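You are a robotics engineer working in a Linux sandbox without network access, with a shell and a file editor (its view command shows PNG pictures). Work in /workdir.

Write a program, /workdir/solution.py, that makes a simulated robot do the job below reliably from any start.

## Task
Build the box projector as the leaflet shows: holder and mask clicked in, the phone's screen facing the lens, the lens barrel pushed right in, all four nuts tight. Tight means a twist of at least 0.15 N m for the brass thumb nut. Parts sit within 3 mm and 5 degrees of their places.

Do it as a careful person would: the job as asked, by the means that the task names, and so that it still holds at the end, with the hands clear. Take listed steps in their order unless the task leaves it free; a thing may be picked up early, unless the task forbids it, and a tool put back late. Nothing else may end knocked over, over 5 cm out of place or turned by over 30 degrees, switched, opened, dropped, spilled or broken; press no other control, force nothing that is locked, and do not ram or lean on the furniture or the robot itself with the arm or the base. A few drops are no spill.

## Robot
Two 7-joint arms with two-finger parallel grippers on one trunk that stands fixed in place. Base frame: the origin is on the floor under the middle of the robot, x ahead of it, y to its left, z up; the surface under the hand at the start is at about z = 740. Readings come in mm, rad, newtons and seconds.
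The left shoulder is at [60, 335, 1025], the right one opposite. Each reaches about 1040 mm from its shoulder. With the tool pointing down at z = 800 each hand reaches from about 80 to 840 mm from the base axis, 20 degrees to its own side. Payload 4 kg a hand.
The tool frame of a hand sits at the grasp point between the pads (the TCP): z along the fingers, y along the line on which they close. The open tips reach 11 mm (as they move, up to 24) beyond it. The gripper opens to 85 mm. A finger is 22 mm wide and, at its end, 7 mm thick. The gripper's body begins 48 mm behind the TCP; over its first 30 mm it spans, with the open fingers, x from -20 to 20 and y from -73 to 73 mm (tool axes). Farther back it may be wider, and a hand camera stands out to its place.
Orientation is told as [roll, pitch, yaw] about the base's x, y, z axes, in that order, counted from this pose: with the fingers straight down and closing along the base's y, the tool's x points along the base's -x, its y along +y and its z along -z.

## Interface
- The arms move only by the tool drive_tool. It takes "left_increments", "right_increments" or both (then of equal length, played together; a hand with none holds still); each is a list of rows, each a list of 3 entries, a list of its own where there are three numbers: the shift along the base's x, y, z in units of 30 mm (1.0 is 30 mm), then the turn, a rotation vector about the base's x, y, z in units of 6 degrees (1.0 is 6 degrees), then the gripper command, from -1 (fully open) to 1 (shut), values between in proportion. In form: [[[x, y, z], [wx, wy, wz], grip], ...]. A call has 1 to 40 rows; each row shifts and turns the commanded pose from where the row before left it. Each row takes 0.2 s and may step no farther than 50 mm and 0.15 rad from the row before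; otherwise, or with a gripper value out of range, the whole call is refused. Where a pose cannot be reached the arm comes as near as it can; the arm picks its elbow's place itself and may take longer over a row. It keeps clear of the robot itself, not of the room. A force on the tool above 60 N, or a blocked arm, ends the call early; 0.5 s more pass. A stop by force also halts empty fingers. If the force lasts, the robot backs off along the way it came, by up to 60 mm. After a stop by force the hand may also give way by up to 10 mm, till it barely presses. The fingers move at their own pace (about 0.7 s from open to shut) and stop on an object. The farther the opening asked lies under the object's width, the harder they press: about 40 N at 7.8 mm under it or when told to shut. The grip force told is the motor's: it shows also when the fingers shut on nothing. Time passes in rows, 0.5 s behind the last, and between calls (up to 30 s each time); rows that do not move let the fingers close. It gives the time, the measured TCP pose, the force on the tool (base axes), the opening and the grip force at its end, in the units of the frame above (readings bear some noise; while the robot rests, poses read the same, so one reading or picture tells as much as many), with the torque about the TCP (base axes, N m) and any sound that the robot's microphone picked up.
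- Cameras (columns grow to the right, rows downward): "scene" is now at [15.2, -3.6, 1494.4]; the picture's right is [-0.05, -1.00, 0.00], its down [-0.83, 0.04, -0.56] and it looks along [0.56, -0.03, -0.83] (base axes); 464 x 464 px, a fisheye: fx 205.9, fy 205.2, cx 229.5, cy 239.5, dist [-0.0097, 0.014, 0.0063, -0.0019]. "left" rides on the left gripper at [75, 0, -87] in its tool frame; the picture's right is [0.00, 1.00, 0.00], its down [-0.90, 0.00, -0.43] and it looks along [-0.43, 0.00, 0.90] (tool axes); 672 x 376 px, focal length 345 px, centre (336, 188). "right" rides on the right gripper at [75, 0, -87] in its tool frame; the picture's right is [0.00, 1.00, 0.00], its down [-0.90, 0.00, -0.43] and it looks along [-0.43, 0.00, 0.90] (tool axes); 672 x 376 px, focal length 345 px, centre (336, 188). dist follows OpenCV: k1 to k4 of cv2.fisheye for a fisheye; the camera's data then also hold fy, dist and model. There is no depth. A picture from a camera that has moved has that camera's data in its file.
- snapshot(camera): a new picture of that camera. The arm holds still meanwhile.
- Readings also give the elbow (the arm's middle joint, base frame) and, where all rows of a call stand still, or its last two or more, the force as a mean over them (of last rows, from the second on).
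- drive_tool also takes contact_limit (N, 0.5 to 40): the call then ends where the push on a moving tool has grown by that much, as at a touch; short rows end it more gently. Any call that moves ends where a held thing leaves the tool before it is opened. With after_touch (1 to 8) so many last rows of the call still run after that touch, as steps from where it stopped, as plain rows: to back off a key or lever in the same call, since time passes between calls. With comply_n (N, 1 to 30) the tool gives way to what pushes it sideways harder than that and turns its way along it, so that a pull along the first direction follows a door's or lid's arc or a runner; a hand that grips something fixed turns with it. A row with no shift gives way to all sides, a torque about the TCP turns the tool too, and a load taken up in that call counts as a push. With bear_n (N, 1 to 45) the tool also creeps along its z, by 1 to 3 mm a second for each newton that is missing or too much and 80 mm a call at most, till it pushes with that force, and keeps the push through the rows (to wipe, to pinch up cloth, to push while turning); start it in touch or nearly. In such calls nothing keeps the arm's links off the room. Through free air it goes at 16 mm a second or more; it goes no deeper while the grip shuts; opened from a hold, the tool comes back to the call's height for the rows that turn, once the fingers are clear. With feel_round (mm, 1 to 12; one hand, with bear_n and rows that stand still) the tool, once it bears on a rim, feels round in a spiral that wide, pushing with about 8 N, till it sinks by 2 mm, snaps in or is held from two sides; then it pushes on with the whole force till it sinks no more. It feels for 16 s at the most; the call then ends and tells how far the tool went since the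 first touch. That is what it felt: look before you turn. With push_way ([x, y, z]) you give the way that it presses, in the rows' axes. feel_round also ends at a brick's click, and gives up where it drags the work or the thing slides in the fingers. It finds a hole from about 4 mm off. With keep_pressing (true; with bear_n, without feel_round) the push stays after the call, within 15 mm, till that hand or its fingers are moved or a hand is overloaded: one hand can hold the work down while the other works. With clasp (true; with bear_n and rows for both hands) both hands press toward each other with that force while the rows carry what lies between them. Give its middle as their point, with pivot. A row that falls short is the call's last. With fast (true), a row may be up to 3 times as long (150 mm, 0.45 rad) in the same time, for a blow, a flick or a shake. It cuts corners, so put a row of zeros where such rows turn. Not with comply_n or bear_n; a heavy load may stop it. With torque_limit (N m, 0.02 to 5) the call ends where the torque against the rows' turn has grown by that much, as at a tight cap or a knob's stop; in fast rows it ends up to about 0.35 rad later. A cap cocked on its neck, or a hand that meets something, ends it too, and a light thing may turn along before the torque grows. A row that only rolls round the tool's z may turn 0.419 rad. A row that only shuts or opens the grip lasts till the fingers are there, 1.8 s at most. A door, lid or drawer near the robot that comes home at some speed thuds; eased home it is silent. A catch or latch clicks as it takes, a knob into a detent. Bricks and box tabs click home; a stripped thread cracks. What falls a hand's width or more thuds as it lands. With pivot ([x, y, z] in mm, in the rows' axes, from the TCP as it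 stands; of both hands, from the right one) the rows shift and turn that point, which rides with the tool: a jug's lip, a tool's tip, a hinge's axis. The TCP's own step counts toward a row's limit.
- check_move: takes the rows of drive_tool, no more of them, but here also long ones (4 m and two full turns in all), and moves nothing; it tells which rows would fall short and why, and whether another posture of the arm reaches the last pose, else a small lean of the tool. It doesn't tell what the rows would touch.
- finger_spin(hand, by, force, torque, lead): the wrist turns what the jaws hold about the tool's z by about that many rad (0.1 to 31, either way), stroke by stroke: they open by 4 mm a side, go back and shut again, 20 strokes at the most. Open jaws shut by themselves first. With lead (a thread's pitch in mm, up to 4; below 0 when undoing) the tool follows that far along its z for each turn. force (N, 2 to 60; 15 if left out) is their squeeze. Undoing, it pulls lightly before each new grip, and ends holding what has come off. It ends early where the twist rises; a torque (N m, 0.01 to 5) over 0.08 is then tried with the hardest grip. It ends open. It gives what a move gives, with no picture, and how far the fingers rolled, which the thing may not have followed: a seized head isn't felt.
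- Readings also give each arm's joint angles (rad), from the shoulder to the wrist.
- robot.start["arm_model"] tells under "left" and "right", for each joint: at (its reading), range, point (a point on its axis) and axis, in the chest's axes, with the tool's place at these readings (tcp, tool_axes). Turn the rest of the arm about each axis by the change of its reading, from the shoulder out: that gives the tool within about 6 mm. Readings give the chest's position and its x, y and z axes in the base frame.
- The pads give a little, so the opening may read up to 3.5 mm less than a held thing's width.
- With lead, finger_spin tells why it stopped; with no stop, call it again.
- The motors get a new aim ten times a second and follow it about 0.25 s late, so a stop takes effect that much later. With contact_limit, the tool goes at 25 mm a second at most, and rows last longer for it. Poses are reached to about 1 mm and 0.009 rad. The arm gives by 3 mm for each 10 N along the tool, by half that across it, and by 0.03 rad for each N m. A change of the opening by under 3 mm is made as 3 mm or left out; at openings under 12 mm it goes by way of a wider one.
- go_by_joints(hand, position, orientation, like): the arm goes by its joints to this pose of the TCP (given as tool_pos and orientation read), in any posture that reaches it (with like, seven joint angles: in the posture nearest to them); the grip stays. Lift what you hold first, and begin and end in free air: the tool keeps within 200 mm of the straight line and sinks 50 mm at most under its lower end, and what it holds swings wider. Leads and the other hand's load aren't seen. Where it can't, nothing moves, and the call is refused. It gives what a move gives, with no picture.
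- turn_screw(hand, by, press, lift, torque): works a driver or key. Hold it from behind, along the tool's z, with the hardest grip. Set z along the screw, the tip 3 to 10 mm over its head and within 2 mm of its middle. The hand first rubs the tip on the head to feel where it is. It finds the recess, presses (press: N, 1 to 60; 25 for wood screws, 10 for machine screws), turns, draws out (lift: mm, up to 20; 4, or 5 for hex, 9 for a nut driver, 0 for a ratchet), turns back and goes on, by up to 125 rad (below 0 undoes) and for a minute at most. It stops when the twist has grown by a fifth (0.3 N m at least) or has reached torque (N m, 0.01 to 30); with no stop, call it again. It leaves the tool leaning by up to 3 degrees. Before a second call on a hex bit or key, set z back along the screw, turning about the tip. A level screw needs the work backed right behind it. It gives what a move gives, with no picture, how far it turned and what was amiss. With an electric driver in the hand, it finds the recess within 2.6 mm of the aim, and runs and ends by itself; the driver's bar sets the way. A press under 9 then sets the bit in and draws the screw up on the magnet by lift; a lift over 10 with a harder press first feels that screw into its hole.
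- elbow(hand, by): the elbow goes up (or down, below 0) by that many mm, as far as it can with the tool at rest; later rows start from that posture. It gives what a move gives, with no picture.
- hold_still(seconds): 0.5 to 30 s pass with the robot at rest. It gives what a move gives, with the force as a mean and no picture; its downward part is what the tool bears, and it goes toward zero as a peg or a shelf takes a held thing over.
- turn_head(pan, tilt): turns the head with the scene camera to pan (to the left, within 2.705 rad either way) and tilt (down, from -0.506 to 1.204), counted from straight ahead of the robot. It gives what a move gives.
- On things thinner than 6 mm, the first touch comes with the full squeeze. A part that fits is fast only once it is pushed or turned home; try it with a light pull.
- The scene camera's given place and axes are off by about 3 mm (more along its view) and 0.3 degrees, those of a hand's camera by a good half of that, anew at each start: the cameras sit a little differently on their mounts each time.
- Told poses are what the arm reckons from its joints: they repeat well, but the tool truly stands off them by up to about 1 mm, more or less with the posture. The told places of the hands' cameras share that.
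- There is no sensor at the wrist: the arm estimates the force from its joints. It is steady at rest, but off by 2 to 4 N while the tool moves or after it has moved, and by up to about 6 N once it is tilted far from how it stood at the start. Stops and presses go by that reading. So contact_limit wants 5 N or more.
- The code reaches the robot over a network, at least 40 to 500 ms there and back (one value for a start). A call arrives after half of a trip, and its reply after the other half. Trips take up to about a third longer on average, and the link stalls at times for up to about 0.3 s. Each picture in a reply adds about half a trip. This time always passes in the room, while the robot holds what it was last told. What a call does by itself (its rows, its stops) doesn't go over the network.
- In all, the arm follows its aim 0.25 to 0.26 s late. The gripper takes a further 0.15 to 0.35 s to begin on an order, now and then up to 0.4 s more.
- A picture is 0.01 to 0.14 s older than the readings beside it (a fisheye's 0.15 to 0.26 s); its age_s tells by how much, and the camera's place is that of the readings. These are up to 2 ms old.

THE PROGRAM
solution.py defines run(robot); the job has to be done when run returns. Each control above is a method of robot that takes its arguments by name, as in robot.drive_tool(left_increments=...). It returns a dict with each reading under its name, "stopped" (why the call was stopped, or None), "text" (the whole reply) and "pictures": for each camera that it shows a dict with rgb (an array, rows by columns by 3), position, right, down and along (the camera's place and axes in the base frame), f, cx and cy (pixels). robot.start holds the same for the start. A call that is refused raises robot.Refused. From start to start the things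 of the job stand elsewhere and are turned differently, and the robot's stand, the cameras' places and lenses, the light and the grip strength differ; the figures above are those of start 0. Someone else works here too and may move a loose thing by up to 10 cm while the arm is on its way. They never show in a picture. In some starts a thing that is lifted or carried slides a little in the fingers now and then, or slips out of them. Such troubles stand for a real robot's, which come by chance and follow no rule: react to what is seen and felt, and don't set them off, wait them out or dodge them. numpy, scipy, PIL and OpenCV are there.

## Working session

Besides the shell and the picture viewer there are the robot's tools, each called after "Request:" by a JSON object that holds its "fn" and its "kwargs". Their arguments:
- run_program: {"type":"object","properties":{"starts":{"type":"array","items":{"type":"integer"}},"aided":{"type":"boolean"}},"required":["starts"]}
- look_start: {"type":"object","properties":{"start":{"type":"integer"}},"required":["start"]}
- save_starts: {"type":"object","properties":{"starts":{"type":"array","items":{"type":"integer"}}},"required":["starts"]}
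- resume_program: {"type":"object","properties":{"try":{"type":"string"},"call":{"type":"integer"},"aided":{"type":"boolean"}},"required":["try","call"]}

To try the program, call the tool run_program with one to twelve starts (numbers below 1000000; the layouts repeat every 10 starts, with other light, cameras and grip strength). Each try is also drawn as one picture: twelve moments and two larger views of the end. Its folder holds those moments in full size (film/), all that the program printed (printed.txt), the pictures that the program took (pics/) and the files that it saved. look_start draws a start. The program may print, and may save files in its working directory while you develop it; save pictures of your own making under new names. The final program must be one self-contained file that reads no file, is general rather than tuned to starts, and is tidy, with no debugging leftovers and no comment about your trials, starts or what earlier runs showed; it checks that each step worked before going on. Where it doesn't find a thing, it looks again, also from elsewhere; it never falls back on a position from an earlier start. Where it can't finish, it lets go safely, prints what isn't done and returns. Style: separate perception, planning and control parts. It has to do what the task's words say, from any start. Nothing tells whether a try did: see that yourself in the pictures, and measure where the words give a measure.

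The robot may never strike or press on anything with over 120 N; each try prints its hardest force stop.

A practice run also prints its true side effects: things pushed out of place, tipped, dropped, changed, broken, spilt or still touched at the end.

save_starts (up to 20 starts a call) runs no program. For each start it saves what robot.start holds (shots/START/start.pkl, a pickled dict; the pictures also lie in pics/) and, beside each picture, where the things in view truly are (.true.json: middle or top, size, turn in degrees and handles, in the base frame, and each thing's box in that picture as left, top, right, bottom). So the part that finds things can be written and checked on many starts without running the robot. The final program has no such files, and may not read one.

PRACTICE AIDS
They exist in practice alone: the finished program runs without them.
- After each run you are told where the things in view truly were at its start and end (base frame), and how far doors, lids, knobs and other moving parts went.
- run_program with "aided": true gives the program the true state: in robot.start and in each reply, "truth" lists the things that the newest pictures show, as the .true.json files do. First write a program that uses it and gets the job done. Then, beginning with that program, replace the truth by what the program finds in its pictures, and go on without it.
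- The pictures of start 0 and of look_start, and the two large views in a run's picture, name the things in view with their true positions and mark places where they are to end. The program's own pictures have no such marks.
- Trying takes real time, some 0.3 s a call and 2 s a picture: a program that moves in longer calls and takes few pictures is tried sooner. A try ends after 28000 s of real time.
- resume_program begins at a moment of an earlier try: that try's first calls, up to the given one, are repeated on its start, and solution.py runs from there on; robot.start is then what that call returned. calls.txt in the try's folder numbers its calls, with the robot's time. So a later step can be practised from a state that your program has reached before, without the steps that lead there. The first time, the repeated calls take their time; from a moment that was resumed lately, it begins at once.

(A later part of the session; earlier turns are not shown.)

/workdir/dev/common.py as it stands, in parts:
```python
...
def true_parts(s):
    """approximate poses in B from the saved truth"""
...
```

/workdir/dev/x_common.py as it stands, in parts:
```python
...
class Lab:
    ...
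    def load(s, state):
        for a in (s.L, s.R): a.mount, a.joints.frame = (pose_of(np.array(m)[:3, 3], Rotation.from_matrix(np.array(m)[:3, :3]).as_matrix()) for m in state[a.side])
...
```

```bash
cd /workdir/dev; grep 'CARRY nut\|TROUBLE' /tmp/m8/log.txt; python - <<'E'
from common import *
for k,p in pickle.load(open('found8.pkl','rb')): print(k,p[:3,3],p[2,:3])
print()
for k,p in true_parts(8): print(k.name,p[:3,3],p[2,:3])
E
```

```text
[601 818 13 14] CARRY nut left [-178.32  104.14   -4.9 ] -> [98. 70. 88.]
[643 961 14 15] CARRY nut left [-153.87   34.73   -5.2 ] -> [-98.  70.  88.]
[685 1104 15 16] CARRY nut left [-198.85  -21.88   -5.24] -> [ 98. -70.  88.]
[728 1252 24 24] TROUBLE no way to bring a nut to its place
[761 1309 24 25] CARRY nut left [-198.85  -21.88   -5.24] -> [-98. -70.  88.]
phone [104.76 153.51  16.72] [-0.02  0.    1.  ]
mask [364.78 -68.97  28.85] [0. 0. 1.]
blue panel [334.82 130.97  25.71] [-0.02  0.    1.  ]
blue panel [334.84 174.84  25.65] [-0.02 -0.    1.  ]
plain red panel [364.85  84.54  25.75] [-0.01  0.    1.  ]
lens panel [364.82  13.98  25.82] [-0.  0.  1.]
lens barrel [224.74 -49.66  20.79] [-0.01  0.    1.  ]
lid [-320.83  100.09    0.23] [-0.    0.01  1.  ]
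holder [-108.5   191.58    1.14] [-1.   -0.01  0.01]
nut [-198.85  -21.88   -5.24] [-0.  0.  1.]
nut [-178.32  104.14   -4.9 ] [-0.  0.  1.]
nut [-153.87   34.73   -5.2 ] [ 0. -0.  1.]
nut [-128.63 -222.77   -8.65] [ 0.01  0.98 -0.19]
post [-368.97  -20.53   27.57] [0. 0. 1.]
post [-416.93  -20.28   27.36] [ 0.01 -0.    1.  ]
post [-303.78 -150.69   18.62] [-0.  0.  1.]
post [-258.79 -157.81  -11.6 ] [-0.  1. -0.]

post [-304. -149.   19.] [0. 0. 1.]
post [-370.  -19.   28.] [0. 0. 1.]
post [-418.  -19.   28.] [0. 0. 1.]
post [-260. -156.  -11.] [0. 1. 0.]
lid [-322.  102.    0.] [0. 0. 1.]
holder [-109.  194.    1.] [-1.  0.  0.]
nut [-133. -217.  -14.] [0. 0. 1.]
nut [-200.  -20.   -5.] [0. 0. 1.]
nut [-155.   37.   -5.] [0. 0. 1.]
nut [-168.   98.   -5.] [0. 0. 1.]
phone [105. 155.  17.] [0. 0. 1.]
mask [365. -68.  29.] [0. 0. 1.]
blue panel [335. 132.  26.] [0. 0. 1.]
blue panel [335. 176.  26.] [0. 0. 1.]
plain red panel [365.  86.  26.] [0. 0. 1.]
lens panel [365.  15.  26.] [0. 0. 1.]
lens barrel [225. -49.  21.] [0. 0. 1.]
```

Request:
{"fn": "run_program", "kwargs": {"starts": [110,111,112,113,114,115,116,117,118,119], "aided": true}}

```text
start 110: the program ran to its end; ended at 1895 s after 943 calls; force stops 0; side effects: none; picture: runs/016_start110/film.png
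truly, at the start (base frame, mm): white phone middle [715.0, -50.0, 778.0], turned 180.0 degrees; grooved corner post middle [394.0, 454.0, 750.0], turned -84.0 degrees; grooved corner post middle [410.0, 411.0, 780.0], turned 63.0 degrees; grooved corner post middle [539.0, 504.0, 789.0], turned 108.0 degrees; grooved corner post middle [342.0, 140.0, 780.0], turned 80.0 degrees; long blue panel middle [736.0, -280.0, 787.0], turned -90.0 degrees; long blue panel middle [692.0, -280.0, 787.0], turned -90.0 degrees; plain red panel middle [646.0, -310.0, 787.0], turned -90.0 degrees; red lens panel middle [575.0, -310.0, 787.0], turned -90.0 degrees; lens barrel middle [511.0, -170.0, 782.0], turned -90.0 degrees; projector lid middle [662.0, 377.0, 761.0], turned -90.0 degrees; teal phone holder middle [710.0, 130.0, 765.0], turned 0.0 degrees; black light mask middle [492.0, -310.0, 790.0], turned 0.0 degrees; brass thumb nut middle [480.0, 266.0, 756.0], turned -54.0 degrees; brass thumb nut middle [526.0, 323.0, 756.0], turned 13.0 degrees; brass thumb nut middle [645.0, 204.0, 756.0], turned -167.0 degrees
truly, at the end (base frame, mm): grooved corner post middle [490.0, 154.0, 798.0], turned 90.0 degrees; grooved corner post middle [490.0, -42.0, 798.0], turned 0.0 degrees; grooved corner post middle [631.0, 154.0, 798.0], turned 0.0 degrees; long blue panel middle [490.0, 56.0, 799.0], turned 90.0 degrees; projector lid middle [561.0, 55.0, 850.0], turned -90.0 degrees; brass thumb nut middle [526.0, 323.0, 756.0], turned 13.0 degrees; brass thumb nut middle [688.0, 233.0, 756.0], turned 107.0 degrees
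Trying again: the post lies otherwise than it seemed.
Trying again: the nut lies otherwise than it seemed.
Trying again: the nut sits askew in the fingers.
Trying again: the nut lies otherwise than it seemed.
Trying again: the nut lies otherwise than it seemed.
Trying again: the nut lies otherwise than it seemed.
Trying again: the nut lies otherwise than it seemed.
Trying again: the nut lies otherwise than it seemed.
Trying again: the nut lies otherwise than it seemed.
The projector is built.

start 111: the simulator could not run this start; take another

start 112: the program ran to its end; ended at 2400 s after 1019 calls; force stops 0; side effects: none; picture: runs/016_start112/film.png
truly, at the start (base frame, mm): white phone middle [715.0, -150.0, 778.0], turned 179.0 degrees; grooved corner post middle [418.0, 366.0, 780.0], turned 141.0 degrees; grooved corner post middle [444.0, 320.0, 780.0], turned -57.0 degrees; grooved corner post middle [423.0, 251.0, 780.0], turned 14.0 degrees; grooved corner post middle [406.0, 137.0, 750.0], turned -101.0 degrees; long blue panel middle [736.0, -380.0, 787.0], turned -90.0 degrees; long blue panel middle [692.0, -380.0, 787.0], turned -90.0 degrees; plain red panel middle [646.0, -410.0, 787.0], turned -90.0 degrees; red lens panel middle [575.0, -410.0, 787.0], turned -90.0 degrees; lens barrel middle [511.0, -270.0, 782.0], turned -90.0 degrees; projector lid middle [662.0, 277.0, 761.0], turned -90.0 degrees; teal phone holder middle [710.0, 30.0, 765.0], turned 0.0 degrees; black light mask middle [492.0, -410.0, 790.0], turned 0.0 degrees; brass thumb nut middle [358.0, 115.0, 747.0], turned -133.0 degrees; brass thumb nut middle [546.0, 123.0, 756.0], turned -90.0 degrees; brass thumb nut middle [602.0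, 123.0, 756.0], turned -90.0 degrees
truly, at the end (base frame, mm): grooved corner post middle [489.0, -141.0, 798.0], turned 90.0 degrees; long blue panel middle [489.0, -43.0, 799.0], turned -90.0 degrees; projector lid middle [559.0, -44.0, 850.0], turned -90.0 degrees; brass thumb nut middle [629.0, 55.0, 852.0], turned 126.0 degrees; brass thumb nut middle [489.0, 55.0, 849.0], turned 153.0 degrees
Trying again: the phone does not go in.
Trying again: the post lies otherwise than it seemed.
Trying again: the nut does not get tight.
Trying again: the nut is stuck.
Trying again: the nut lies otherwise than it seemed.
The projector is built.

start 113: the program ran to its end; ended at 1519 s after 767 calls; force stops 0; side effects: none; picture: runs/016_start113/film.png
truly, at the start (base frame, mm): white phone middle [765.0, 0.0, 778.0], turned 180.0 degrees; grooved corner post middle [550.0, 517.0, 789.0], turned -90.0 degrees; grooved corner post middle [491.0, 502.0, 780.0], turned 16.0 degrees; grooved corner post middle [481.0, 423.0, 780.0], turned -157.0 degrees; grooved corner post middle [388.0, 170.0, 780.0], turned -162.0 degrees; long blue panel middle [786.0, -230.0, 787.0], turned -90.0 degrees; long blue panel middle [742.0, -230.0, 787.0], turned -90.0 degrees; plain red panel middle [696.0, -260.0, 787.0], turned -90.0 degrees; red lens panel middle [625.0, -260.0, 787.0], turned -90.0 degrees; lens barrel middle [561.0, -120.0, 782.0], turned -90.0 degrees; projector lid middle [714.0, 505.0, 761.0], turned 52.0 degrees; teal phone holder middle [760.0, 180.0, 765.0], turned 0.0 degrees; black light mask middle [542.0, -260.0, 790.0], turned 0.0 degrees; brass thumb nut middle [427.0, 301.0, 747.0], turned 139.0 degrees; brass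 thumb nut middle [591.0, 283.0, 756.0], turned -147.0 degrees; brass thumb nut middle [652.0, 273.0, 756.0], turned -90.0 degrees
truly, at the end (base frame, mm): grooved corner post middle [491.0, 502.0, 780.0], turned 16.0 degrees; grooved corner post middle [539.0, 8.0, 798.0], turned -180.0 degrees; grooved corner post middle [680.0, 204.0, 798.0], turned 180.0 degrees; long blue panel middle [538.0, 107.0, 799.0], turned -90.0 degrees; projector lid middle [610.0, 105.0, 850.0], turned -90.0 degrees; brass thumb nut middle [590.0, 284.0, 756.0], turned -146.0 degrees; brass thumb nut middle [652.0, 273.0, 756.0], turned -90.0 degrees; brass thumb nut middle [674.0, 335.0, 756.0], turned 90.0 degrees
Trying again: no way to bring a post to its place.
Trying again: no way to bring a post to its place.
Trying again: no way to bring a post to its place.
Trying again: the nut lies otherwise than it seemed.
Trying again: the nut lies otherwise than it seemed.
Trying again: the arm did not get there.
Trying again: the nut lies otherwise than it seemed.
Trying again: the nut lies otherwise than it seemed.
Trying again: the nut lies otherwise than it seemed.
Trying again: the nut lies otherwise than it seemed.
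Trying again: the nut lies otherwise than it seemed.
Trying again: the nut lies otherwise than it seemed.
Trying again: the nut lies otherwise than it seemed.
Trying again: the nut lies otherwise than it seemed.
Trying again: the nut lies otherwise than it seemed.
The projector is built.

start 114: the program ran to its end; ended at 2056 s after 1041 calls; force stops 0; side effects: none; picture: runs/016_start114/film.png
truly, at the start (base frame, mm): white phone middle [715.0, -50.0, 778.0], turned 179.0 degrees; grooved corner post middle [414.0, 498.0, 780.0], turned -14.0 degrees; grooved corner post middle [402.0, 378.0, 750.0], turned 103.0 degrees; grooved corner post middle [441.0, 398.0, 780.0], turned -78.0 degrees; grooved corner post middle [329.0, 266.0, 780.0], turned 111.0 degrees; long blue panel middle [736.0, -280.0, 787.0], turned -90.0 degrees; long blue panel middle [692.0, -280.0, 787.0], turned -90.0 degrees; plain red panel middle [646.0, -310.0, 787.0], turned -90.0 degrees; red lens panel middle [575.0, -310.0, 787.0], turned -90.0 degrees; lens barrel middle [511.0, -170.0, 782.0], turned -90.0 degrees; projector lid middle [662.0, 377.0, 761.0], turned -90.0 degrees; teal phone holder middle [741.0, 91.0, 764.0], turned 1.0 degrees; black light mask middle [492.0, -310.0, 790.0], turned 0.0 degrees; brass thumb nut middle [452.0, 261.0, 751.0], turned 116.0 degrees; brass thumb nut middle [525.0, 268.0, 756.0], turned -23.0 degrees; brass thumb nut middle [602.0, 223.0, 756.0], turned -90.0 degrees
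truly, at the end (base frame, mm): grooved corner post middle [490.0, 155.0, 798.0], turned -90.0 degrees; grooved corner post middle [489.0, -41.0, 798.0], turned 90.0 degrees; long blue panel middle [489.0, 57.0, 799.0], turned -90.0 degrees; projector lid middle [560.0, 57.0, 850.0], turned -90.0 degrees; brass thumb nut middle [490.0, 154.0, 849.0], turned 138.0 degrees; brass thumb nut middle [630.0, 154.0, 852.0], turned -161.0 degrees
Trying again: the phone does not go in.
Trying again: the post lies otherwise than it seemed.
Trying again: no free way for the arm.
The projector is built.

start 115: the program ran to its end; ended at 1909 s after 802 calls; force stops 0; side effects: none; picture: runs/016_start115/film.png
truly, at the start (base frame, mm): white phone middle [765.0, 50.0, 778.0], turned 180.0 degrees; grooved corner post middle [463.0, 477.0, 780.0], turned 153.0 degrees; grooved corner post middle [550.0, 511.0, 789.0], turned -90.0 degrees; grooved corner post middle [473.0, 574.0, 780.0], turned -176.0 degrees; grooved corner post middle [602.0, 422.0, 789.0], turned 154.0 degrees; long blue panel middle [786.0, -180.0, 787.0], turned -90.0 degrees; long blue panel middle [742.0, -180.0, 787.0], turned -90.0 degrees; plain red panel middle [696.0, -210.0, 787.0], turned -90.0 degrees; red lens panel middle [625.0, -210.0, 787.0], turned -90.0 degrees; lens barrel middle [561.0, -70.0, 782.0], turned -90.0 degrees; projector lid middle [712.0, 477.0, 761.0], turned -90.0 degrees; teal phone holder middle [781.0, 303.0, 765.0], turned -3.0 degrees; black light mask middle [542.0, -210.0, 790.0], turned 0.0 degrees; brass thumb nut middle [501.0, 374.0, 751.0], turned 158.0 degrees; brass thumb nut middle [575.0, 335.0, 756.0], turned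 126.0 degrees; brass thumb nut middle [652.0, 323.0, 756.0], turned -90.0 degrees
truly, at the end (base frame, mm): grooved corner post middle [539.0, 254.0, 798.0], turned 90.0 degrees; grooved corner post middle [539.0, 58.0, 798.0], turned 90.0 degrees; long blue panel middle [539.0, 156.0, 799.0], turned -90.0 degrees; projector lid middle [608.0, 156.0, 850.0], turned -90.0 degrees; brass thumb nut middle [539.0, 253.0, 849.0], turned -40.0 degrees
Trying again: the lid is no longer in its place.
The projector is built.

start 116: the program ran to its end; ended at 2431 s after 837 calls; force stops 0; side effects: none; picture: runs/016_start116/film.png
truly, at the start (base frame, mm): white phone middle [765.0, -100.0, 778.0], turned 179.0 degrees; grooved corner post middle [450.0, 401.0, 750.0], turned 101.0 degrees; grooved corner post middle [601.0, 296.0, 789.0], turned -32.0 degrees; grooved corner post middle [462.0, 289.0, 780.0], turned 83.0 degrees; grooved corner post middle [405.0, 164.0, 780.0], turned 143.0 degrees; long blue panel middle [786.0, -330.0, 787.0], turned -90.0 degrees; long blue panel middle [742.0, -330.0, 787.0], turned -90.0 degrees; plain red panel middle [696.0, -360.0, 787.0], turned -90.0 degrees; red lens panel middle [625.0, -360.0, 787.0], turned -90.0 degrees; lens barrel middle [561.0, -220.0, 782.0], turned -90.0 degrees; projector lid middle [712.0, 327.0, 761.0], turned -90.0 degrees; teal phone holder middle [760.0, 80.0, 765.0], turned 0.0 degrees; black light mask middle [542.0, -360.0, 790.0], turned 0.0 degrees; brass thumb nut middle [464.0, 132.0, 747.0], turned -155.0 degrees; brass thumb nut middle [584.0, 212.0, 756.0], turned -54.0 degrees; brass thumb nut middle [652.0, 173.0, 756.0], turned -90.0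 degrees
truly, at the end (base frame, mm): grooved corner post middle [538.0, 104.0, 798.0], turned 0.0 degrees; grooved corner post middle [678.0, 104.0, 798.0], turned -90.0 degrees; grooved corner post middle [538.0, -92.0, 798.0], turned 0.0 degrees; long blue panel middle [538.0, 6.0, 799.0], turned 90.0 degrees; plain red panel middle [609.0, 104.0, 799.0], turned 180.0 degrees; projector lid middle [607.0, 5.0, 850.0], turned -90.0 degrees; brass thumb nut middle [678.0, 104.0, 852.0], turned 179.0 degrees; brass thumb nut middle [538.0, 104.0, 849.0], turned -115.0 degrees
Trying again: the nut does not get tight.
The projector is built.

start 117: the program ran to its end; ended at 2310 s after 914 calls; force stops 0; side effects: none; picture: runs/016_start117/film.png
truly, at the start (base frame, mm): white phone middle [765.0, -50.0, 778.0], turned 180.0 degrees; grooved corner post middle [599.0, 494.0, 789.0], turned 28.0 degrees; grooved corner post middle [493.0, 413.0, 780.0], turned 140.0 degrees; grooved corner post middle [452.0, 388.0, 750.0], turned 69.0 degrees; grooved corner post middle [577.0, 235.0, 789.0], turned -111.0 degrees; long blue panel middle [786.0, -280.0, 787.0], turned -90.0 degrees; long blue panel middle [742.0, -280.0, 787.0], turned -90.0 degrees; plain red panel middle [696.0, -310.0, 787.0], turned -90.0 degrees; red lens panel middle [625.0, -310.0, 787.0], turned -90.0 degrees; lens barrel middle [561.0, -170.0, 782.0], turned -90.0 degrees; projector lid middle [712.0, 377.0, 761.0], turned -90.0 degrees; teal phone holder middle [760.0, 130.0, 765.0], turned 0.0 degrees; black light mask middle [542.0, -310.0, 790.0], turned 0.0 degrees; brass thumb nut middle [450.0, 265.0, 747.0], turned -102.0 degrees; brass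 thumb nut middle [591.0, 305.0, 756.0], turned 147.0 degrees; brass thumb nut middle [633.0, 201.0, 756.0], turned 140.0 degrees
truly, at the end (base frame, mm): grooved corner post middle [540.0, -42.0, 798.0], turned 91.0 degrees; grooved corner post middle [540.0, 153.0, 798.0], turned -91.0 degrees; long blue panel middle [540.0, 56.0, 799.0], turned -90.0 degrees; projector lid middle [611.0, 55.0, 850.0], turned -90.0 degrees; brass thumb nut middle [540.0, 153.0, 849.0], turned 166.0 degrees; brass thumb nut middle [633.0, 201.0, 756.0], turned 140.0 degrees
Trying again: the post lies otherwise than it seemed.
Trying again: the nut is no longer in its place.
Trying again: the nut is no longer in its place.
Trying again: the nut is no longer in its place.
Trying again: the nut is no longer in its place.
Trying again: the nut lies otherwise than it seemed.
Trying again: the nut does not get tight.
The projector is built.

start 118: the program ran to its end; ended at 3012 s after 958 calls; force stops 0; side effects: none; picture: runs/016_start118/film.png
truly, at the start (base frame, mm): white phone middle [765.0, 50.0, 778.0], turned 180.0 degrees; grooved corner post middle [461.0, 459.0, 780.0], turned 14.0 degrees; grooved corner post middle [591.0, 525.0, 789.0], turned 54.0 degrees; grooved corner post middle [591.0, 573.0, 789.0], turned -173.0 degrees; grooved corner post middle [454.0, 415.0, 750.0], turned 94.0 degrees; long blue panel middle [786.0, -180.0, 787.0], turned -90.0 degrees; long blue panel middle [742.0, -180.0, 787.0], turned -90.0 degrees; plain red panel middle [696.0, -210.0, 787.0], turned -90.0 degrees; red lens panel middle [625.0, -210.0, 787.0], turned -90.0 degrees; lens barrel middle [561.0, -70.0, 782.0], turned -90.0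 degrees; projector lid middle [712.0, 477.0, 761.0], turned -90.0 degrees; teal phone holder middle [804.0, 264.0, 762.0], turned -169.0 degrees; black light mask middle [542.0, -210.0, 790.0], turned 0.0 degrees; brass thumb nut middle [393.0, 288.0, 747.0], turned 151.0 degrees; brass thumb nut middle [590.0, 355.0, 756.0], turned 81.0 degrees; brass thumb nut middle [647.0, 310.0, 756.0], turned -45.0 degrees
truly, at the end (base frame, mm): grooved corner post middle [539.0, 57.0, 798.0], turned 89.0 degrees; grooved corner post middle [450.0, 147.0, 780.0], turned -180.0 degrees; long blue panel middle [543.0, 155.0, 799.0], turned -92.0 degrees; plain red panel middle [611.0, 253.0, 799.0], turned 180.0 degrees; projector lid middle [609.0, 154.0, 850.0], turned -90.0 degrees; brass thumb nut middle [541.0, 254.0, 847.0], turned 44.0 degrees
Trying again: the holder is no longer in its place.
Trying again: the arm was stopped on its way: stopped (left hand): the held thing left the tool; the commanded pose is now the measured one.
Trying again: the post lies otherwise than it seemed.
Trying again: the nut does not get tight.
Trying again: the nut does not get tight.
Trying again: the nut does not get tight.
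The projector is built.

start 119: the program ran to its end; ended at 2897 s after 888 calls; force stops 0; side effects: none; picture: runs/016_start119/film.png
truly, at the start (base frame, mm): white phone middle [715.0, -100.0, 778.0], turned 180.0 degrees; grooved corner post middle [418.0, 288.0, 780.0], turned -50.0 degrees; grooved corner post middle [429.0, 398.0, 780.0], turned 88.0 degrees; grooved corner post middle [420.0, 347.0, 780.0], turned -34.0 degrees; grooved corner post middle [391.0, 149.0, 780.0], turned 68.0 degrees; long blue panel middle [736.0, -330.0, 787.0], turned -90.0 degrees; long blue panel middle [692.0, -330.0, 787.0], turned -90.0 degrees; plain red panel middle [646.0, -360.0, 787.0], turned -90.0 degrees; red lens panel middle [575.0, -360.0, 787.0], turned -90.0 degrees; lens barrel middle [511.0, -220.0, 782.0], turned -90.0 degrees; projector lid middle [653.0, 417.0, 761.0], turned -90.0 degrees; teal phone holder middle [710.0, 80.0, 765.0], turned 0.0 degrees; black light mask middle [492.0, -360.0, 790.0], turned 0.0 degrees; brass thumb nut middle [371.0, 238.0, 747.0], turned -101.0 degrees; brass thumb nut middle [546.0, 173.0, 756.0], turned -90.0 degrees; brass thumb nut middle [602.0, 173.0, 756.0], turned -90.0 degrees
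truly, at the end (base frame, mm): grooved corner post middle [489.0, -92.0, 798.0], turned 90.0 degrees; grooved corner post middle [489.0, 103.0, 798.0], turned -91.0 degrees; long blue panel middle [489.0, 6.0, 799.0], turned -90.0 degrees; projector lid middle [559.0, 4.0, 850.0], turned -90.0 degrees; brass thumb nut middle [490.0, 103.0, 849.0], turned -157.0 degrees
Trying again: the nut does not get tight.
Trying again: the nut does not get tight.
Trying again: the nut does not get tight.
The projector is built.
```

```bash
cd /workdir/dev; for s in 110 112 113 114 115 116 117 118 119; do echo "== $s $(./lg 016 $s | tail -1)"; ./lg 016 $s | grep 'TROUBLE\|GAVE\|RETRY\|REFUSED\|thud\|left the tool' | cut -c1-130; done
```

```text
== 110 [943 1895 3391 340] END real 3391.098636865616
[135 332 1454 251] RETRY
[153 357 1508 255] RETRY
[171 378 1551 257] RETRY
[189 401 1604 263] RETRY
[215 432 1659 266] RETRY
[237 457 1708 269] RETRY
[255 479 1751 271] RETRY
[273 501 1788 274] RETRY
[291 523 1825 276] RETRY
[412 747 2071 290] RETRY
[459 837 2174 293] RETRY
[507 932 2272 296] TROUBLE the post lies otherwise than it seemed
[789 1431 2762 328] TROUBLE the nut lies otherwise than it seemed
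[853 1608 2990 333] TROUBLE the nut sits askew in the fingers
[904 1786 3284 336] TROUBLE the nut lies otherwise than it seemed
[911 1806 3305 337] TROUBLE the nut lies otherwise than it seemed
[918 1820 3324 338] TROUBLE the nut lies otherwise than it seemed
[920 1824 3327 338] GAVE UP the nut could not be fitted
[925 1841 3341 339] TROUBLE the nut lies otherwise than it seemed
[932 1863 3364 339] TROUBLE the nut lies otherwise than it seemed
[939 1883 3380 340] TROUBLE the nut lies otherwise than it seemed
[941 1888 3384 340] GAVE UP the nut could not be fitted
== 112 [1019 2400 4351 326] END real 4351.261805057526
[134 326 1386 235] RETRY
[148 344 1421 236] RETRY
[162 361 1457 238] RETRY
[180 382 1496 240] RETRY
[194 399 1527 241] RETRY
[208 417 1561 243] RETRY
[226 438 1596 245] RETRY
[244 458 1634 247] RETRY
[258 476 1672 249] RETRY
[280 500 1716 251] RETRY
[281 502 1720 251] TROUBLE the phone does not go in
[436 799 2004 269] RETRY
[526 971 2173 276] TROUBLE the post lies otherwise than it seemed
[983 2332 4284 321] TROUBLE the nut does not get tight
[1002 2366 4324 324] RETRY
[1003 2368 4328 324] TROUBLE the nut is stuck
[1016 2392 4348 326] TROUBLE the nut lies otherwise than it seemed
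[1017 2394 4349 326] GAVE UP the nut could not be fitted
== 113 [767 1519 3081 730] END real 3081.0331406593323
[229 502 2097 569] RETRY
[295 621 2246 577] TROUBLE no way to bring a post to its place
[328 686 2344 632] TROUBLE no way to bring a post to its place
[360 775 2430 676] TROUBLE no way to bring a post to its place
[360 775 2430 676] GAVE UP the post could not be fitted
[601 1210 2824 704] TROUBLE the nut lies otherwise than it seemed
[611 1229 2837 707] TROUBLE the nut lies otherwise than it seemed
[650 1282 2893 711] RETRY
[672 1301 2924 713] RETRY
[690 1316 2946 714] TROUBLE the arm did not get there
[701 1344 2971 714] GAVE UP the nut could not be fitted
[706 1355 2980 717] TROUBLE the nut lies otherwise than it seemed
[714 1377 2993 719] TROUBLE the nut lies otherwise than it seemed
[721 1397 3003 721] TROUBLE the nut lies otherwise than it seemed
[723 1401 3005 721] GAVE UP the nut could not be fitted
[728 1412 3012 723] TROUBLE the nut lies otherwise than it seemed
[735 1431 3024 725] TROUBLE the nut lies otherwise than it seemed
[742 1450 3034 726] TROUBLE the nut lies otherwise than it seemed
[744 1454 3036 726] GAVE UP the nut could not be fitted
[749 1468 3046 727] TROUBLE the nut lies otherwise than it seemed
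[756 1490 3060 728] TROUBLE the nut lies otherwise than it seemed
[763 1510 3075 730] TROUBLE the nut lies otherwise than it seemed
[765 1514 3077 730] GAVE UP the nut could not be fitted
== 114 [1040 2056 4005 396] END real 4005.43248462677
[133 307 1558 306] RETRY
[151 326 1592 308] RETRY
[165 341 1622 310] RETRY
[179 356 1659 311] RETRY
[193 372 1689 313] RETRY
[211 390 1725 315] RETRY
[229 409 1758 318] RETRY
[247 427 1792 320] RETRY
[265 445 1828 323] RETRY
[283 465 1865 327] RETRY
[284 467 1868 327] TROUBLE the phone does not go in
[306 522 1907 327] REFUSED go_by_joints was refused: it found no way there; nothing moved [0.26 1.12 -0.54 0.47 0.13 1.42 -2.04] [
[359 622 1998 335] RETRY
[365 627 2005 335] RETRY
[371 633 2012 336] RETRY
[377 639 2018 336] RETRY
[383 644 2025 337] RETRY
[469 794 2185 344] RETRY
[560 950 2331 352] TROUBLE the post lies otherwise than it seemed
[751 1248 2632 368] RETRY
[962 1749 3425 389] TROUBLE no free way for the arm
== 115 [802 1909 3278 300] END real 3278.3331496715546
[235 498 1428 204] RETRY
[371 751 1787 219] RETRY
[493 960 2029 232] RETRY
[562 1074 2148 240] TROUBLE the lid is no longer in its place
== 116 [837 2431 4410 315] END real 4409.670377254486
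[379 867 2052 270] RETRY
[796 2236 4166 311] TROUBLE the nut does not get tight
== 117 [914 2310 4017 329] END real 4016.8853998184204
[225 529 1661 259] RETRY
[290 671 1880 266] RETRY
[342 774 1984 271] TROUBLE the post lies otherwise than it seemed
[659 1417 2648 304] TROUBLE the nut is no longer in its place
[682 1472 2681 307] TROUBLE the nut is no longer in its place
[705 1527 2713 311] TROUBLE the nut is no longer in its place
[707 1532 2715 311] GAVE UP the nut could not be fitted
[745 1608 2759 315] TROUBLE the nut is no longer in its place
[768 1658 2788 318] TROUBLE the nut lies otherwise than it seemed
[877 2220 3856 326] TROUBLE the nut does not get tight
== 118 [957 3012 5104 469] END real 5104.385934114456
[93 245 1558 348] TROUBLE the holder is no longer in its place
[127 350 1670 373] REFUSED go_by_joints was refused: it found no way there; nothing moved [1.02 0.83 -0.54 1.77 1.62 1.35 -2.44] [
[281 650 1981 393] RETRY
[367 805 2166 400] . go_by l dq 0.06 [452.1, 182.9, 931.9] F [1.1, 0.1, 1.3] T [0.2, 0.29, -0.45] o 0.0 q [-0.96 1.03 -1.34 1.93 0
[367 805 2166 400] TROUBLE the arm was stopped on its way: stopped (left hand): the held thing left the tool; the commanded pose i
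[415 916 2248 415] TROUBLE the post lies otherwise than it seemed
[416 919 2249 415] GAVE UP the post could not be fitted
[829 2099 4006 460] TROUBLE the nut does not get tight
[890 2559 4632 465] TROUBLE the nut does not get tight
[951 2993 5097 469] TROUBLE the nut does not get tight
[953 2997 5098 469] GAVE UP the nut could not be fitted
== 119 [888 2897 4825 278] END real 4825.189018011093
[232 513 1463 208] RETRY
[369 745 1788 222] RETRY
[764 1991 3482 269] TROUBLE the nut does not get tight
[823 2384 4189 273] TROUBLE the nut does not get tight
[883 2882 4819 277] TROUBLE the nut does not get tight
[885 2885 4820 277] GAVE UP the nut could not be fitted
```

```bash
cd /workdir/dev; ./lg 016 112 88 200 | grep -v '\. look\|anchor' | sed 's/ T \[[^]]*\]//; s/ q \[[^]]*\]//' | cut -c1-200 | head -70
```

```text
[88 244 1280 230] sight holder slid [-0.02 0.05 0.04 0.37 0.05 0.29] off [0.17 0.58 12.32 0.51 -0.34 0.15] q 0.83 375 TRUE-fit [0.1 1.4 1.1] yaw 90.0 tilt 1
[89 246 1283 230] . drive l [542.3, 17.4, 802.5] F [-0.9, 0.5, 0.1] o 25.9 
[90 251 1294 230] . drive l {'contact_limit': 24} [542.7, 17.2, 792.6] F [0.1, 0.8, 3.1] o 25.9 ['heard: snap', 'stopped in row 19 (left hand): the force on the tool changed']
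[90 251 1294 230] slide to -17.4 at [-0.01 0.1 0.06 0.28 0.17 0.33] F [0.1, 0.8, 3.1]
[91 252 1297 230] . drive l [542.8, 17.2, 792.7] F [0.2, 1.1, -0.7] o 42.0 
[92 254 1298 230] . drive l [533.7, 17.8, 862.3] F [0.0, 0.2, -1.6] o 42.0 
[95 255 1302 231] HOME holder [0.23 0.17 -0.02 -0.33 -0.22 0.02] q 0.86 429 TRUE-fit [0.7 0.7 1.2] yaw 90.0 tilt 0
[95 255 1303 231] CARRY phone right [105.06 155.32 16.95] -> [-62. 0. 35.5]
[96 259 1304 231] . drive l [525.4, 18.5, 931.8] F [-1.2, 0.8, -2.8] o 42.0 
[97 261 1306 231] . drive l [525.3, 18.5, 931.6] F [-1.2, 0.9, -2.7] o 85.2 
[98 266 1309 231] . go_by l dq 0.00 [380.1, 559.7, 1060.2] F [0.2, -0.2, 0.1] o 85.2 
[99 268 1310 231] . drive r [386.4, -13.4, 952.5] F [-0.2, -0.1, -0.1] o 32.4 
[100 277 1316 231] . go_by r dq 0.06 [711.3, -150.4, 899.9] F [-0.5, 1.1, 0.5] o 32.4 
[101 278 1317 231] . drive r {'contact_limit': 10} [711.6, -150.2, 882.6] F [-0.1, 0.5, 0.8] o 32.4 
[103 280 1319 231] approach phone [-0.2 1.67 0.12 -0.52 0. 0.14] q 0.52 196 TRUE-fit [-0.2 -0.4 -1.3] yaw 179.0 tilt 90
[104 283 1320 231] . drive r {'contact_limit': 10} [715.2, -151.0, 841.1] F [-0.9, 0.5, 0.2] o 32.4 
[106 284 1322 232] approach phone [-0.28 1.47 0.19 -1.04 0. 0.2] q 0.56 386 TRUE-fit [-0.1 -0.2 -1.3] yaw 179.0 tilt 90
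[107 286 1324 232] . drive r {'contact_limit': 8.0} [714.3, -149.7, 812.3] F [1.6, 0.7, 0.0] o 32.4 
[108 288 1326 232] . drive r [714.4, -149.7, 812.8] F [1.5, 1.0, 0.2] o 7.9 
[109 289 1329 232] . drive r {'contact_limit': 20} [713.8, -149.2, 836.7] F [-1.6, 0.4, -0.3] o 7.9 
[110 291 1331 232] . drive r [716.0, -149.5, 937.7] F [-1.2, 0.0, -2.0] o 7.9 
[111 295 1335 232] . go_by r dq 0.04 [558.4, 16.9, 938.3] F [0.5, 1.4, -0.1] o 7.9 
[111 295 1336 232] watch [-31. -173.67 190.61] -90.00000000000003
[112 300 1341 232] . go_by l dq 0.02 [385.6, -13.3, 951.5] F [1.9, 1.6, -2.6] o 85.2 
[116 304 1347 233] sight phone slid [-0.2 -0.45 -0.55 -0.07 0.24 -0.16] off [0.89 -1.17 106.98 0.17 0.26 -0.11] q 0.85 337 TRUE-fit [0. -0.7 -1.1] yaw 20.0 tilt 90
[117 308 1351 233] . drive r {'contact_limit': 10} [560.6, 18.9, 852.9] F [0.6, 0.2, -0.8] o 7.9 
[120 310 1355 233] sight phone slid [-0.02 -0.12 1.52 1.02 0.18 0.01] off [-0.88 0.24 24.04 1.2 -0.32 0.07] q 0.89 303 TRUE-fit [0.7 -0.6 -1.9] yaw -61.0 tilt 90
[121 312 1357 233] . drive r {'contact_limit': 10} [560.8, 18.0, 851.7] F [0.0, 0.7, -1.0] o 7.9 
[124 313 1361 233] sight phone slid [-0.06 0.08 -0.17 -0.44 0.22 -0.06] off [-0.18 0.12 21.85 -0.53 0.22 0.04] q 0.90 308 TRUE-fit [0.1 -0. -1.6] yaw -179.0 tilt 90
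[125 315 1363 233] . drive r [560.4, 18.2, 848.8] F [-0.2, -0.1, -1.0] o 7.9 
[126 317 1364 233] . drive r {'contact_limit': 10} [560.4, 18.1, 841.2] F [0.1, 0.3, 0.2] o 7.9 
[126 317 1364 233] slide to 12 at [-0.28 0.11 11.74 -0.01 0.22 0.04] F [0.1, 0.3, 0.2]
[127 320 1369 233] . drive r {'contact_limit': 10} [560.8, 18.4, 831.7] F [-0.4, 0.1, 2.3] o 7.9 ['stopped in row 13 (right hand): the force on the tool change']
[127 320 1369 233] slide to -9.0 at [-0.52 0.73 2.24 0.39 0.11 -0.07] F [-0.4, 0.1, 2.3]
[130 322 1375 234] sight phone slid [0.06 0. 0.43 -0. 0.06 0.01] off [-0.2 -0.29 2.69 0.31 0.04 0.09] q 0.75 301 TRUE-fit [0. 0.4 -2.8] yaw -164.0 tilt 90
[131 325 1380 234] . drive r {'contact_limit': 13.0} [560.2, 18.2, 832.2] F [0.0, -0.2, 1.0] o 7.9 ['stopped in row 8 (right hand): the force on the tool changed']
[131 325 1380 234] slide to -10.8 at [-0.23 -0.05 2.89 0.02 -0.08 0.04] F [0.0, -0.2, 1.0]
[134 326 1386 235] sight phone slid [0.13 0.07 -0.45 -0.28 -0.02 0.04] off [-0.35 0.15 2.36 -0.23 -0.16 0.08] q 0.73 300 TRUE-fit [0.1 0. -2.4] yaw -161.0 tilt 90
[134 326 1386 235] RETRY
[135 329 1390 235] . drive r {'contact_limit': 15} [559.8, 17.5, 852.6] F [-1.6, 0.5, -2.1] o 7.9 
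[138 331 1395 235] sight phone slid [0.04 -0.1 -0.52 0.28 0.03 0.02] off [0.39 -0.61 22.34 -0.14 -0.08 0.12] q 0.88 309 TRUE-fit [0.2 -0.2 -1.2] yaw -169.0 tilt 90
[139 333 1396 235] . drive r [560.8, 17.7, 849.3] F [0.1, 1.8, -0.9] o 7.9 
[140 334 1398 235] . drive r {'contact_limit': 10} [561.0, 17.9, 842.9] F [-0.3, -0.4, 0.1] o 7.9 
[140 334 1398 235] slide to 12 at [-0.21 0.6 12.84 -0.14 -0.08 0.12] F [-0.3, -0.4, 0.1]
[141 338 1403 235] . drive r {'contact_limit': 10} [560.8, 18.5, 831.8] F [-0.7, -0.9, 1.2] o 7.9 ['stopped in row 13 (right hand): the force on the tool change']
[141 338 1403 235] slide to -9.0 at [-0.75 0.79 1.74 0.49 -0.19 0.01] F [-0.7, -0.9, 1.2]
[144 339 1410 236] sight phone slid [0.11 0.09 0.8 -0.24 -0.03 0.04] off [-0.52 0.45 2.63 -0.04 -0.23 0.06] q 0.74 299 TRUE-fit [0.3 -0.7 -2.7] yaw -143.0 tilt 90
[145 342 1415 236] . drive r {'contact_limit': 13.0} [561.0, 18.3, 832.1] F [-1.7, -0.2, 3.3] o 7.9 ['stopped in row 8 (right hand): the force on the tool changed']
[145 342 1415 236] slide to -10.8 at [-0.29 0.38 2.63 -0.15 -0.29 0.07] F [-1.7, -0.2, 3.3]
[148 344 1421 236] sight phone slid [0.12 0.02 -0.01 -0.07 -0.02 0.04] off [-0.47 0.5 2.64 -0.2 -0.19 0.03] q 0.74 297 TRUE-fit [0.2 -0.8 -2.7] yaw -150.0 tilt 90
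[148 344 1421 236] RETRY
[149 346 1424 236] . drive r {'contact_limit': 15} [560.9, 18.1, 852.5] F [0.1, 1.0, -1.7] o 7.9 
[152 348 1429 237] sight phone slid [0.05 -0.15 -0.49 0.53 0.03 0.01] off [-0.19 -0.19 22.73 0.09 -0.12 0.07] q 0.88 307 TRUE-fit [0.1 0. -1.6] yaw -162.0 tilt 90
[153 350 1431 237] . drive r [561.2, 16.5, 849.1] F [0.4, 0.0, -0.7] o 7.9 
[154 352 1433 237] . drive r {'contact_limit': 10} [561.5, 17.0, 841.7] F [0.8, -0.4, 0.5] o 7.9 
[154 352 1433 237] slide to 12 at [0.72 0.56 11.93 -0.19 0.4 -0.23] F [0.8, -0.4, 0.5]
[155 355 1438 237] . drive r {'contact_limit': 10} [561.8, 17.1, 832.1] F [1.8, -0.8, 0.7] o 7.9 ['stopped in row 13 (right hand): the force on the tool change']
[155 355 1438 237] slide to -9.0 at [0.56 1.11 2.33 0.21 0.51 -0.34] F [1.8, -0.8, 0.7]
[158 356 1445 237] sight phone slid [0.12 0.11 0.43 -0.27 0.02 0.06] off [0.67 0.75 2.56 -0.09 0.4 -0.28] q 0.86 255 TRUE-fit [0.2 -0. -2.6] yaw 146.0 tilt 90
[159 360 1451 237] . drive r {'contact_limit': 13.0} [561.4, 17.3, 832.1] F [-1.7, -1.0, 1.8] o 7.9 ['stopped in row 8 (right hand): the force on the tool changed']
[159 360 1451 237] slide to -10.8 at [0.63 0.64 2.56 -0.09 0.11 -0.28] F [-1.7, -1.0, 1.8]
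[162 361 1457 238] sight phone slid [0.07 0.04 -0.13 -0.01 0.08 0.08] off [0.96 0.63 2.65 -0.23 0.13 0.04] q 0.88 246 TRUE-fit [-0.1 -0. -2.7] yaw 176.0 tilt 90
[162 361 1457 238] RETRY
[163 364 1461 238] . drive r {'contact_limit': 15} [561.4, 15.4, 852.8] F [-0.1, -0.3, -2.0] o 7.9 
[166 366 1464 238] sight phone slid [0.07 -0.07 -0.81 0.03 0.06 0.1] off [1.88 0.28 22.66 -0.35 -0.2 0.53] q 0.87 314 TRUE-fit [0.2 -0.7 -0.8] yaw -167.0 tilt 90
[167 368 1465 238] . drive r {'contact_limit': 10} [560.3, 19.1, 851.8] F [1.1, -0.7, 0.0] o 7.9 
[170 369 1469 239] sight phone slid [0.1 -0.02 1.02 0.38 0.11 0.11] off [-1.45 -0.57 22.39 0.02 -0.12 0.04] q 0.85 306 TRUE-fit [-0.1 -0.6 -2.6] yaw -167.0 tilt 90
[171 371 1471 239] . drive r [561.3, 19.2, 848.6] F [0.6, 0.7, -0.3] o 7.9 
[172 373 1474 239] . drive r {'contact_limit': 10} [561.4, 17.8, 841.3] F [0.1, -1.5, 0.0] o 7.9 
[172 373 1474 239] slide to 12 at [-0.28 0.64 11.69 0.02 0.11 0.03] F [0.1, -1.5, 0.0]
```

```bash
cd /workdir/dev; ./lg 016 119 690 830 | grep -v '\. look\|anchor' | sed 's/ T \[[^]]*\]//; s/ q \[[^]]*\]//' | cut -c1-230 | head -70
```

```text
[690 1461 2630 264] spun 15.01 False [0.08 0.35 2.58 -0.15 0.07 0.07] q 0.88 tool [98.12 -69.7 113.25] TRUE-fit [-0.1 0.6 0.4] yaw 115.0 tilt 0
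[691 1463 2631 264] . drive l [488.8, -92.7, 945.8] F [-0.7, -1.1, -1.7] o 37.6 
[694 1465 2633 264] HOME nut [0.09 0.33 2.53 0.07 0.08 0.] q 0.88 164 TRUE-fit [-0. 1. 3.] yaw 115.0 tilt 0
[694 1465 2634 265] CARRY nut left [-212.96 111.05 -5.11] -> [-98. -70. 88.]
[695 1469 2636 265] . go_by r dq 0.03 [272.6, -238.7, 1018.1] F [-0.9, 3.4, -0.9] o 85.1 
[696 1473 2638 265] . go_by r dq 0.01 [252.4, -392.7, 1067.2] F [0.0, 1.1, -1.9] o 85.1 
[697 1475 2640 265] . go_by r dq 0.02 [380.2, -560.1, 1060.0] F [0.1, 2.6, -2.4] o 85.1 
[698 1476 2641 265] . drive l [489.1, -92.5, 945.4] F [-0.3, -1.0, -0.5] o 48.4 
[699 1483 2644 265] . go_by l dq 0.01 [670.7, 218.4, 897.6] F [-0.5, -1.3, -0.4] o 48.4 
[700 1486 2646 265] . drive l {'contact_limit': 10} [670.1, 218.2, 850.9] F [-0.8, -1.2, 0.4] o 48.4 
[702 1487 2647 265] approach nut [0.35 0.61 -0.85 -0.2 0.03 -0.04] q 0.98 81 TRUE-fit [114.6 -40.7 97.] yaw 126.0 tilt 0
[703 1490 2649 265] . drive l {'contact_limit': 10} [671.4, 217.9, 808.3] F [-0.9, -1.8, 0.1] o 48.4 
[705 1491 2651 265] approach nut [0.26 0.4 -1.28 -0.36 0.01 -0.03] q 0.89 162 TRUE-fit [114.7 -40.4 97.4] yaw 126.0 tilt 0
[706 1493 2651 265] . drive l {'contact_limit': 8.0} [670.5, 218.2, 780.1] F [-0.6, -1.8, 0.2] o 48.4 
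[707 1494 2653 265] . drive l [670.5, 218.2, 780.2] F [-0.6, -1.7, 0.4] o 24.9 
[708 1496 2654 265] . drive l {'contact_limit': 20} [671.0, 217.5, 804.5] F [-0.6, -1.2, -1.2] o 24.9 
[709 1498 2656 265] . drive l [671.0, 217.5, 906.6] F [-0.2, -1.6, -1.3] o 24.9 
[710 1500 2657 265] . go_by l dq 0.00 [489.2, 102.8, 907.3] F [1.1, -1.3, -0.6] o 24.9 
[710 1500 2657 265] watch [-4.05 -202.75 190.61] -75.00000000000004
[711 1505 2661 265] . go_by r dq 0.05 [356.1, 9.9, 952.7] F [-2.6, 2.4, -3.6] o 85.1 
[715 1508 2664 266] sight nut slid [0.29 -0.01 0.92 -0.14 -0.33 -0.] off [1.05 0.26 33.58 -0.26 -0.76 -0.11] q 0.80 85 TRUE-fit [-1.1 140.7 -30.6] yaw 126.0 tilt 0
[716 1510 2666 266] . drive l {'contact_limit': 10} [488.0, 103.4, 884.5] F [0.2, -0.9, -0.4] o 24.9 
[719 1512 2668 266] sight nut slid [0.22 0.07 0.09 -0.07 -0.52 -0.] off [0.1 -0.79 10.85 0.22 -0.13 -0.12] q 0.79 84 TRUE-fit [-0.1 141.8 -7.9] yaw 126.0 tilt 0
[720 1514 2669 266] . drive l [489.9, 103.3, 882.2] F [0.6, -0.7, -1.3] o 24.9 
[721 1515 2673 266] . drive l {'contact_limit': 6} [489.8, 103.5, 878.6] F [0.8, -0.4, 0.2] o 24.9 ['stopped in row 6 (left hand): the force on the tool changed ']
[721 1515 2673 266] slide to -1.5999999999999996 at [0.21 0.65 5.05 -0.18 -0.13 0.29] F [0.8, -0.4, 0.2]
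[724 1517 2677 267] sight nut slid [-0.21 0.03 -0.26 -0.06 -0.09 -0.] off [-0. 0.61 4.79 -0.18 -0.22 0.29] q 0.82 84 TRUE-fit [0. 140.4 -1.8] yaw 126.0 tilt 0
[725 1580 2774 267] . finge l {'by': 31, 'force': 15, 'torque': 0.3, 'lead': 1.0} [489.1, 103.2, 876.8] F [0.3, -0.9, 0.3] o 37.6 ['fingers rolled: 15.184', 'strokes: 6']
[728 1581 2776 267] spun 15.184 False [0.85 0.47 1.87 0.13 -0.31 0.29] q 0.89 tool [-97.78 -70.14 114.91] TRUE-fit [-0.8 139.5 1.1] yaw 126.0 tilt 0
[729 1582 2777 267] . drive l [488.9, 103.4, 875.9] F [0.4, -1.4, 0.0] o 37.6 
[730 1655 2894 267] . finge l {'by': 31, 'force': 15, 'torque': 0.3, 'lead': 1.0} [489.2, 102.9, 874.9] F [-0.3, -0.5, 0.5] o 37.6 ['fingers rolled: 15.533', 'strokes: 6']
[733 1656 2897 267] spun 15.533 False [0.2 0.21 0.24 -0.42 0.26 0.] q 0.87 tool [-97.66 -69.94 113.13] TRUE-fit [-0.2 139.8 2.8] yaw 126.0 tilt 0
[734 1658 2897 267] . drive l [489.1, 103.3, 873.8] F [-0.2, -0.5, -0.3] o 37.6 
[735 1695 2949 267] . finge l {'by': 31, 'force': 15, 'torque': 0.3, 'lead': 1.0} [489.1, 103.4, 873.9] F [1.0, -0.8, -0.5] o 37.6 ['fingers rolled: 3.822', 'strokes: 4', 'stopped: the twist at the wrist rose to the torque asked f
[738 1696 2951 267] spun 3.822 True [0.08 0.02 -0.23 0.04 0.03 0.] q 0.89 tool [-98.16 -70.04 112.13] TRUE-fit [-0.1 140. 3.2] yaw 126.0 tilt 0
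[739 1698 2952 267] . drive l [489.4, 103.2, 873.9] F [0.8, -1.8, -0.4] o 37.6 
[740 1775 3052 267] . finge l {'by': 31, 'force': 15, 'torque': 0.3, 'lead': 1.0} [488.8, 103.5, 875.6] F [-0.4, -1.2, -0.1] o 37.6 ['fingers rolled: 8.814', 'strokes: 8']
[743 1776 3055 268] spun 8.814 False [0.04 0.14 -0.21 0.35 0.36 -0.] q 0.83 tool [-98.26 -70.44 113.83] TRUE-fit [-0. 139.9 3.2] yaw 126.0 tilt 0
[744 1777 3056 268] . drive l [488.7, 102.8, 873.6] F [0.6, -1.2, -1.3] o 37.6 
[745 1843 3165 268] . finge l {'by': 31, 'force': 15, 'torque': 0.3, 'lead': 1.0} [489.2, 103.5, 874.4] F [-0.1, -1.7, -1.8] o 37.6 ['fingers rolled: 7.173', 'strokes: 8', 'stopped: the twist at the wrist rose to the torque asked 
[748 1844 3169 268] spun 7.173 True [0.15 0.09 -0.21 -0.6 -0.56 0.] q 0.71 tool [-98.26 -69.94 112.63] TRUE-fit [-0.1 139.9 3.2] yaw 126.0 tilt 0
[749 1846 3170 268] . drive l [489.2, 102.9, 874.0] F [0.0, -1.4, -1.2] o 37.6 
[750 1886 3262 268] . finge l {'by': 31, 'force': 15, 'torque': 0.3, 'lead': 1.0} [489.1, 103.2, 874.8] F [-1.1, 0.0, -0.6] o 37.6 ['fingers rolled: 3.648', 'strokes: 6', 'stopped: the twist at the wrist rose to the torque asked f
[753 1887 3266 268] spun 3.648 True [-0.07 0.08 -0.25 -0. -0.24 -0.] q 0.77 tool [-97.97 -69.8 113.06] TRUE-fit [0.1 139.9 3.2] yaw 126.0 tilt 0
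[754 1889 3267 268] . drive l [489.2, 103.2, 873.4] F [0.1, -1.6, -0.8] o 37.6 
[755 1925 3346 268] . finge l {'by': 31, 'force': 15, 'torque': 0.3, 'lead': 1.0} [489.0, 102.7, 874.7] F [0.5, -1.3, -0.6] o 36.7 ['fingers rolled: 2.461', 'strokes: 5', 'stopped: the twist at the wrist rose to the torque asked f
[758 1926 3349 268] spun 2.461 True [-0.18 -0.09 -0.21 -0.45 -0.16 0.] q 0.79 tool [-97.58 -70.19 112.96] TRUE-fit [0.2 140.1 3.2] yaw 126.0 tilt 0
[759 1928 3351 268] . drive l [488.8, 102.8, 873.6] F [0.6, -1.5, -0.7] o 36.7 
[760 1988 3477 268] . finge l {'by': 31, 'force': 15, 'torque': 0.3, 'lead': 1.0} [488.7, 102.9, 875.7] F [-0.4, -1.3, -0.5] o 37.6 ['fingers rolled: 9.739', 'strokes: 6']
[763 1990 3481 269] spun 9.739 False [-0.2 0.2 -0.38 -0.28 -0.2 0.] q 0.82 tool [-97.72 -70.11 113.98] TRUE-fit [0.2 139.8 3.4] yaw 126.0 tilt 0
[764 1991 3482 269] . drive l [488.9, 102.7, 873.8] F [-0.2, -1.3, -0.1] o 37.6 
[764 1991 3482 269] TROUBLE the nut does not get tight
[766 1994 3486 269] . drive l [488.3, 103.3, 944.2] F [-0.4, -2.3, -1.3] o 37.6 
[766 1994 3487 270] CARRY nut left [-98. -70. 88.] -> [-98. -70. 88.]
[767 2000 3492 270] . go_by r dq 0.02 [380.0, -560.2, 1060.3] F [-1.5, 0.4, -2.7] o 85.1 
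[768 2001 3493 270] . drive l [488.3, 103.3, 944.0] F [-0.9, -1.4, -0.1] o 48.4 
[769 2005 3496 270] . go_by l dq 0.02 [488.6, 103.0, 943.9] F [0.5, -2.4, -0.1] o 48.4 
[770 2006 3497 270] . drive l {'contact_limit': 10} [488.8, 103.5, 943.9] F [0.2, -2.1, 0.2] o 48.4 
[772 2007 3499 270] approach nut [-0.15 0.3 -0.56 0.03 -0.1 0.01] q 0.92 81 TRUE-fit [0.2 139.7 3.6] yaw 126.0 tilt 0
[773 2010 3501 270] . drive l {'contact_limit': 10} [488.7, 103.8, 901.4] F [0.1, -1.2, -0.1] o 48.4 
[775 2011 3503 270] approach nut [-0.23 0.29 -0.59 0.01 -0.13 0.01] q 0.91 162 TRUE-fit [0.2 139.7 3.6] yaw 126.0 tilt 0
[776 2013 3504 270] . drive l {'contact_limit': 8.0} [489.1, 103.2, 873.0] F [-0.5, -0.8, -0.6] o 48.4 
[777 2015 3508 270] . drive l [489.2, 103.3, 872.9] F [-0.1, -1.1, -0.6] o 24.9 
[777 2015 3508 270] watch [-4.05 -202.75 190.61] -75.00000000000004
[778 2020 3525 270] . go_by r dq 0.05 [355.1, 9.0, 952.7] F [-3.2, 1.3, -3.9] o 85.1 
[779 2021 3529 270] . drive l {'contact_limit': 6} [489.2, 103.2, 872.9] F [-1.2, -0.4, 1.0] o 24.9 ['stopped in row 1 (left hand): the force on the tool changed ']
[779 2021 3529 270] slide to -1.5999999999999996 at [-0.18 0.29 -0.58 0.01 -0.02 0.01] F [-1.2, -0.4, 1.0]
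[783 2024 3541 270] sight nut slid [-0.09 0.18 0.28 0.08 -0.01 0.] off [-0.37 0.38 -0.3 0.09 -0.02 -0.13] q 0.89 83 TRUE-fit [0.4 139.6 3.3] yaw 126.0 tilt 0
[784 2036 3571 270] . finge l {'by': 31, 'force': 15, 'torque': 0.3, 'lead': 1.0} [489.1, 103.5, 872.8] F [-0.6, -1.9, -1.0] o 37.6 ['fingers rolled: 0.192', 'strokes: 2', 'stopped: the twist at the wrist rose to the torque asked 
[787 2038 3574 270] spun 0.192 True [-0.37 0.02 -0.26 -0.13 -0.17 -0.13] q 0.81 tool [-98.4 -70.03 111.08] TRUE-fit [0.4 140. 3.3] yaw 126.0 tilt 0
```

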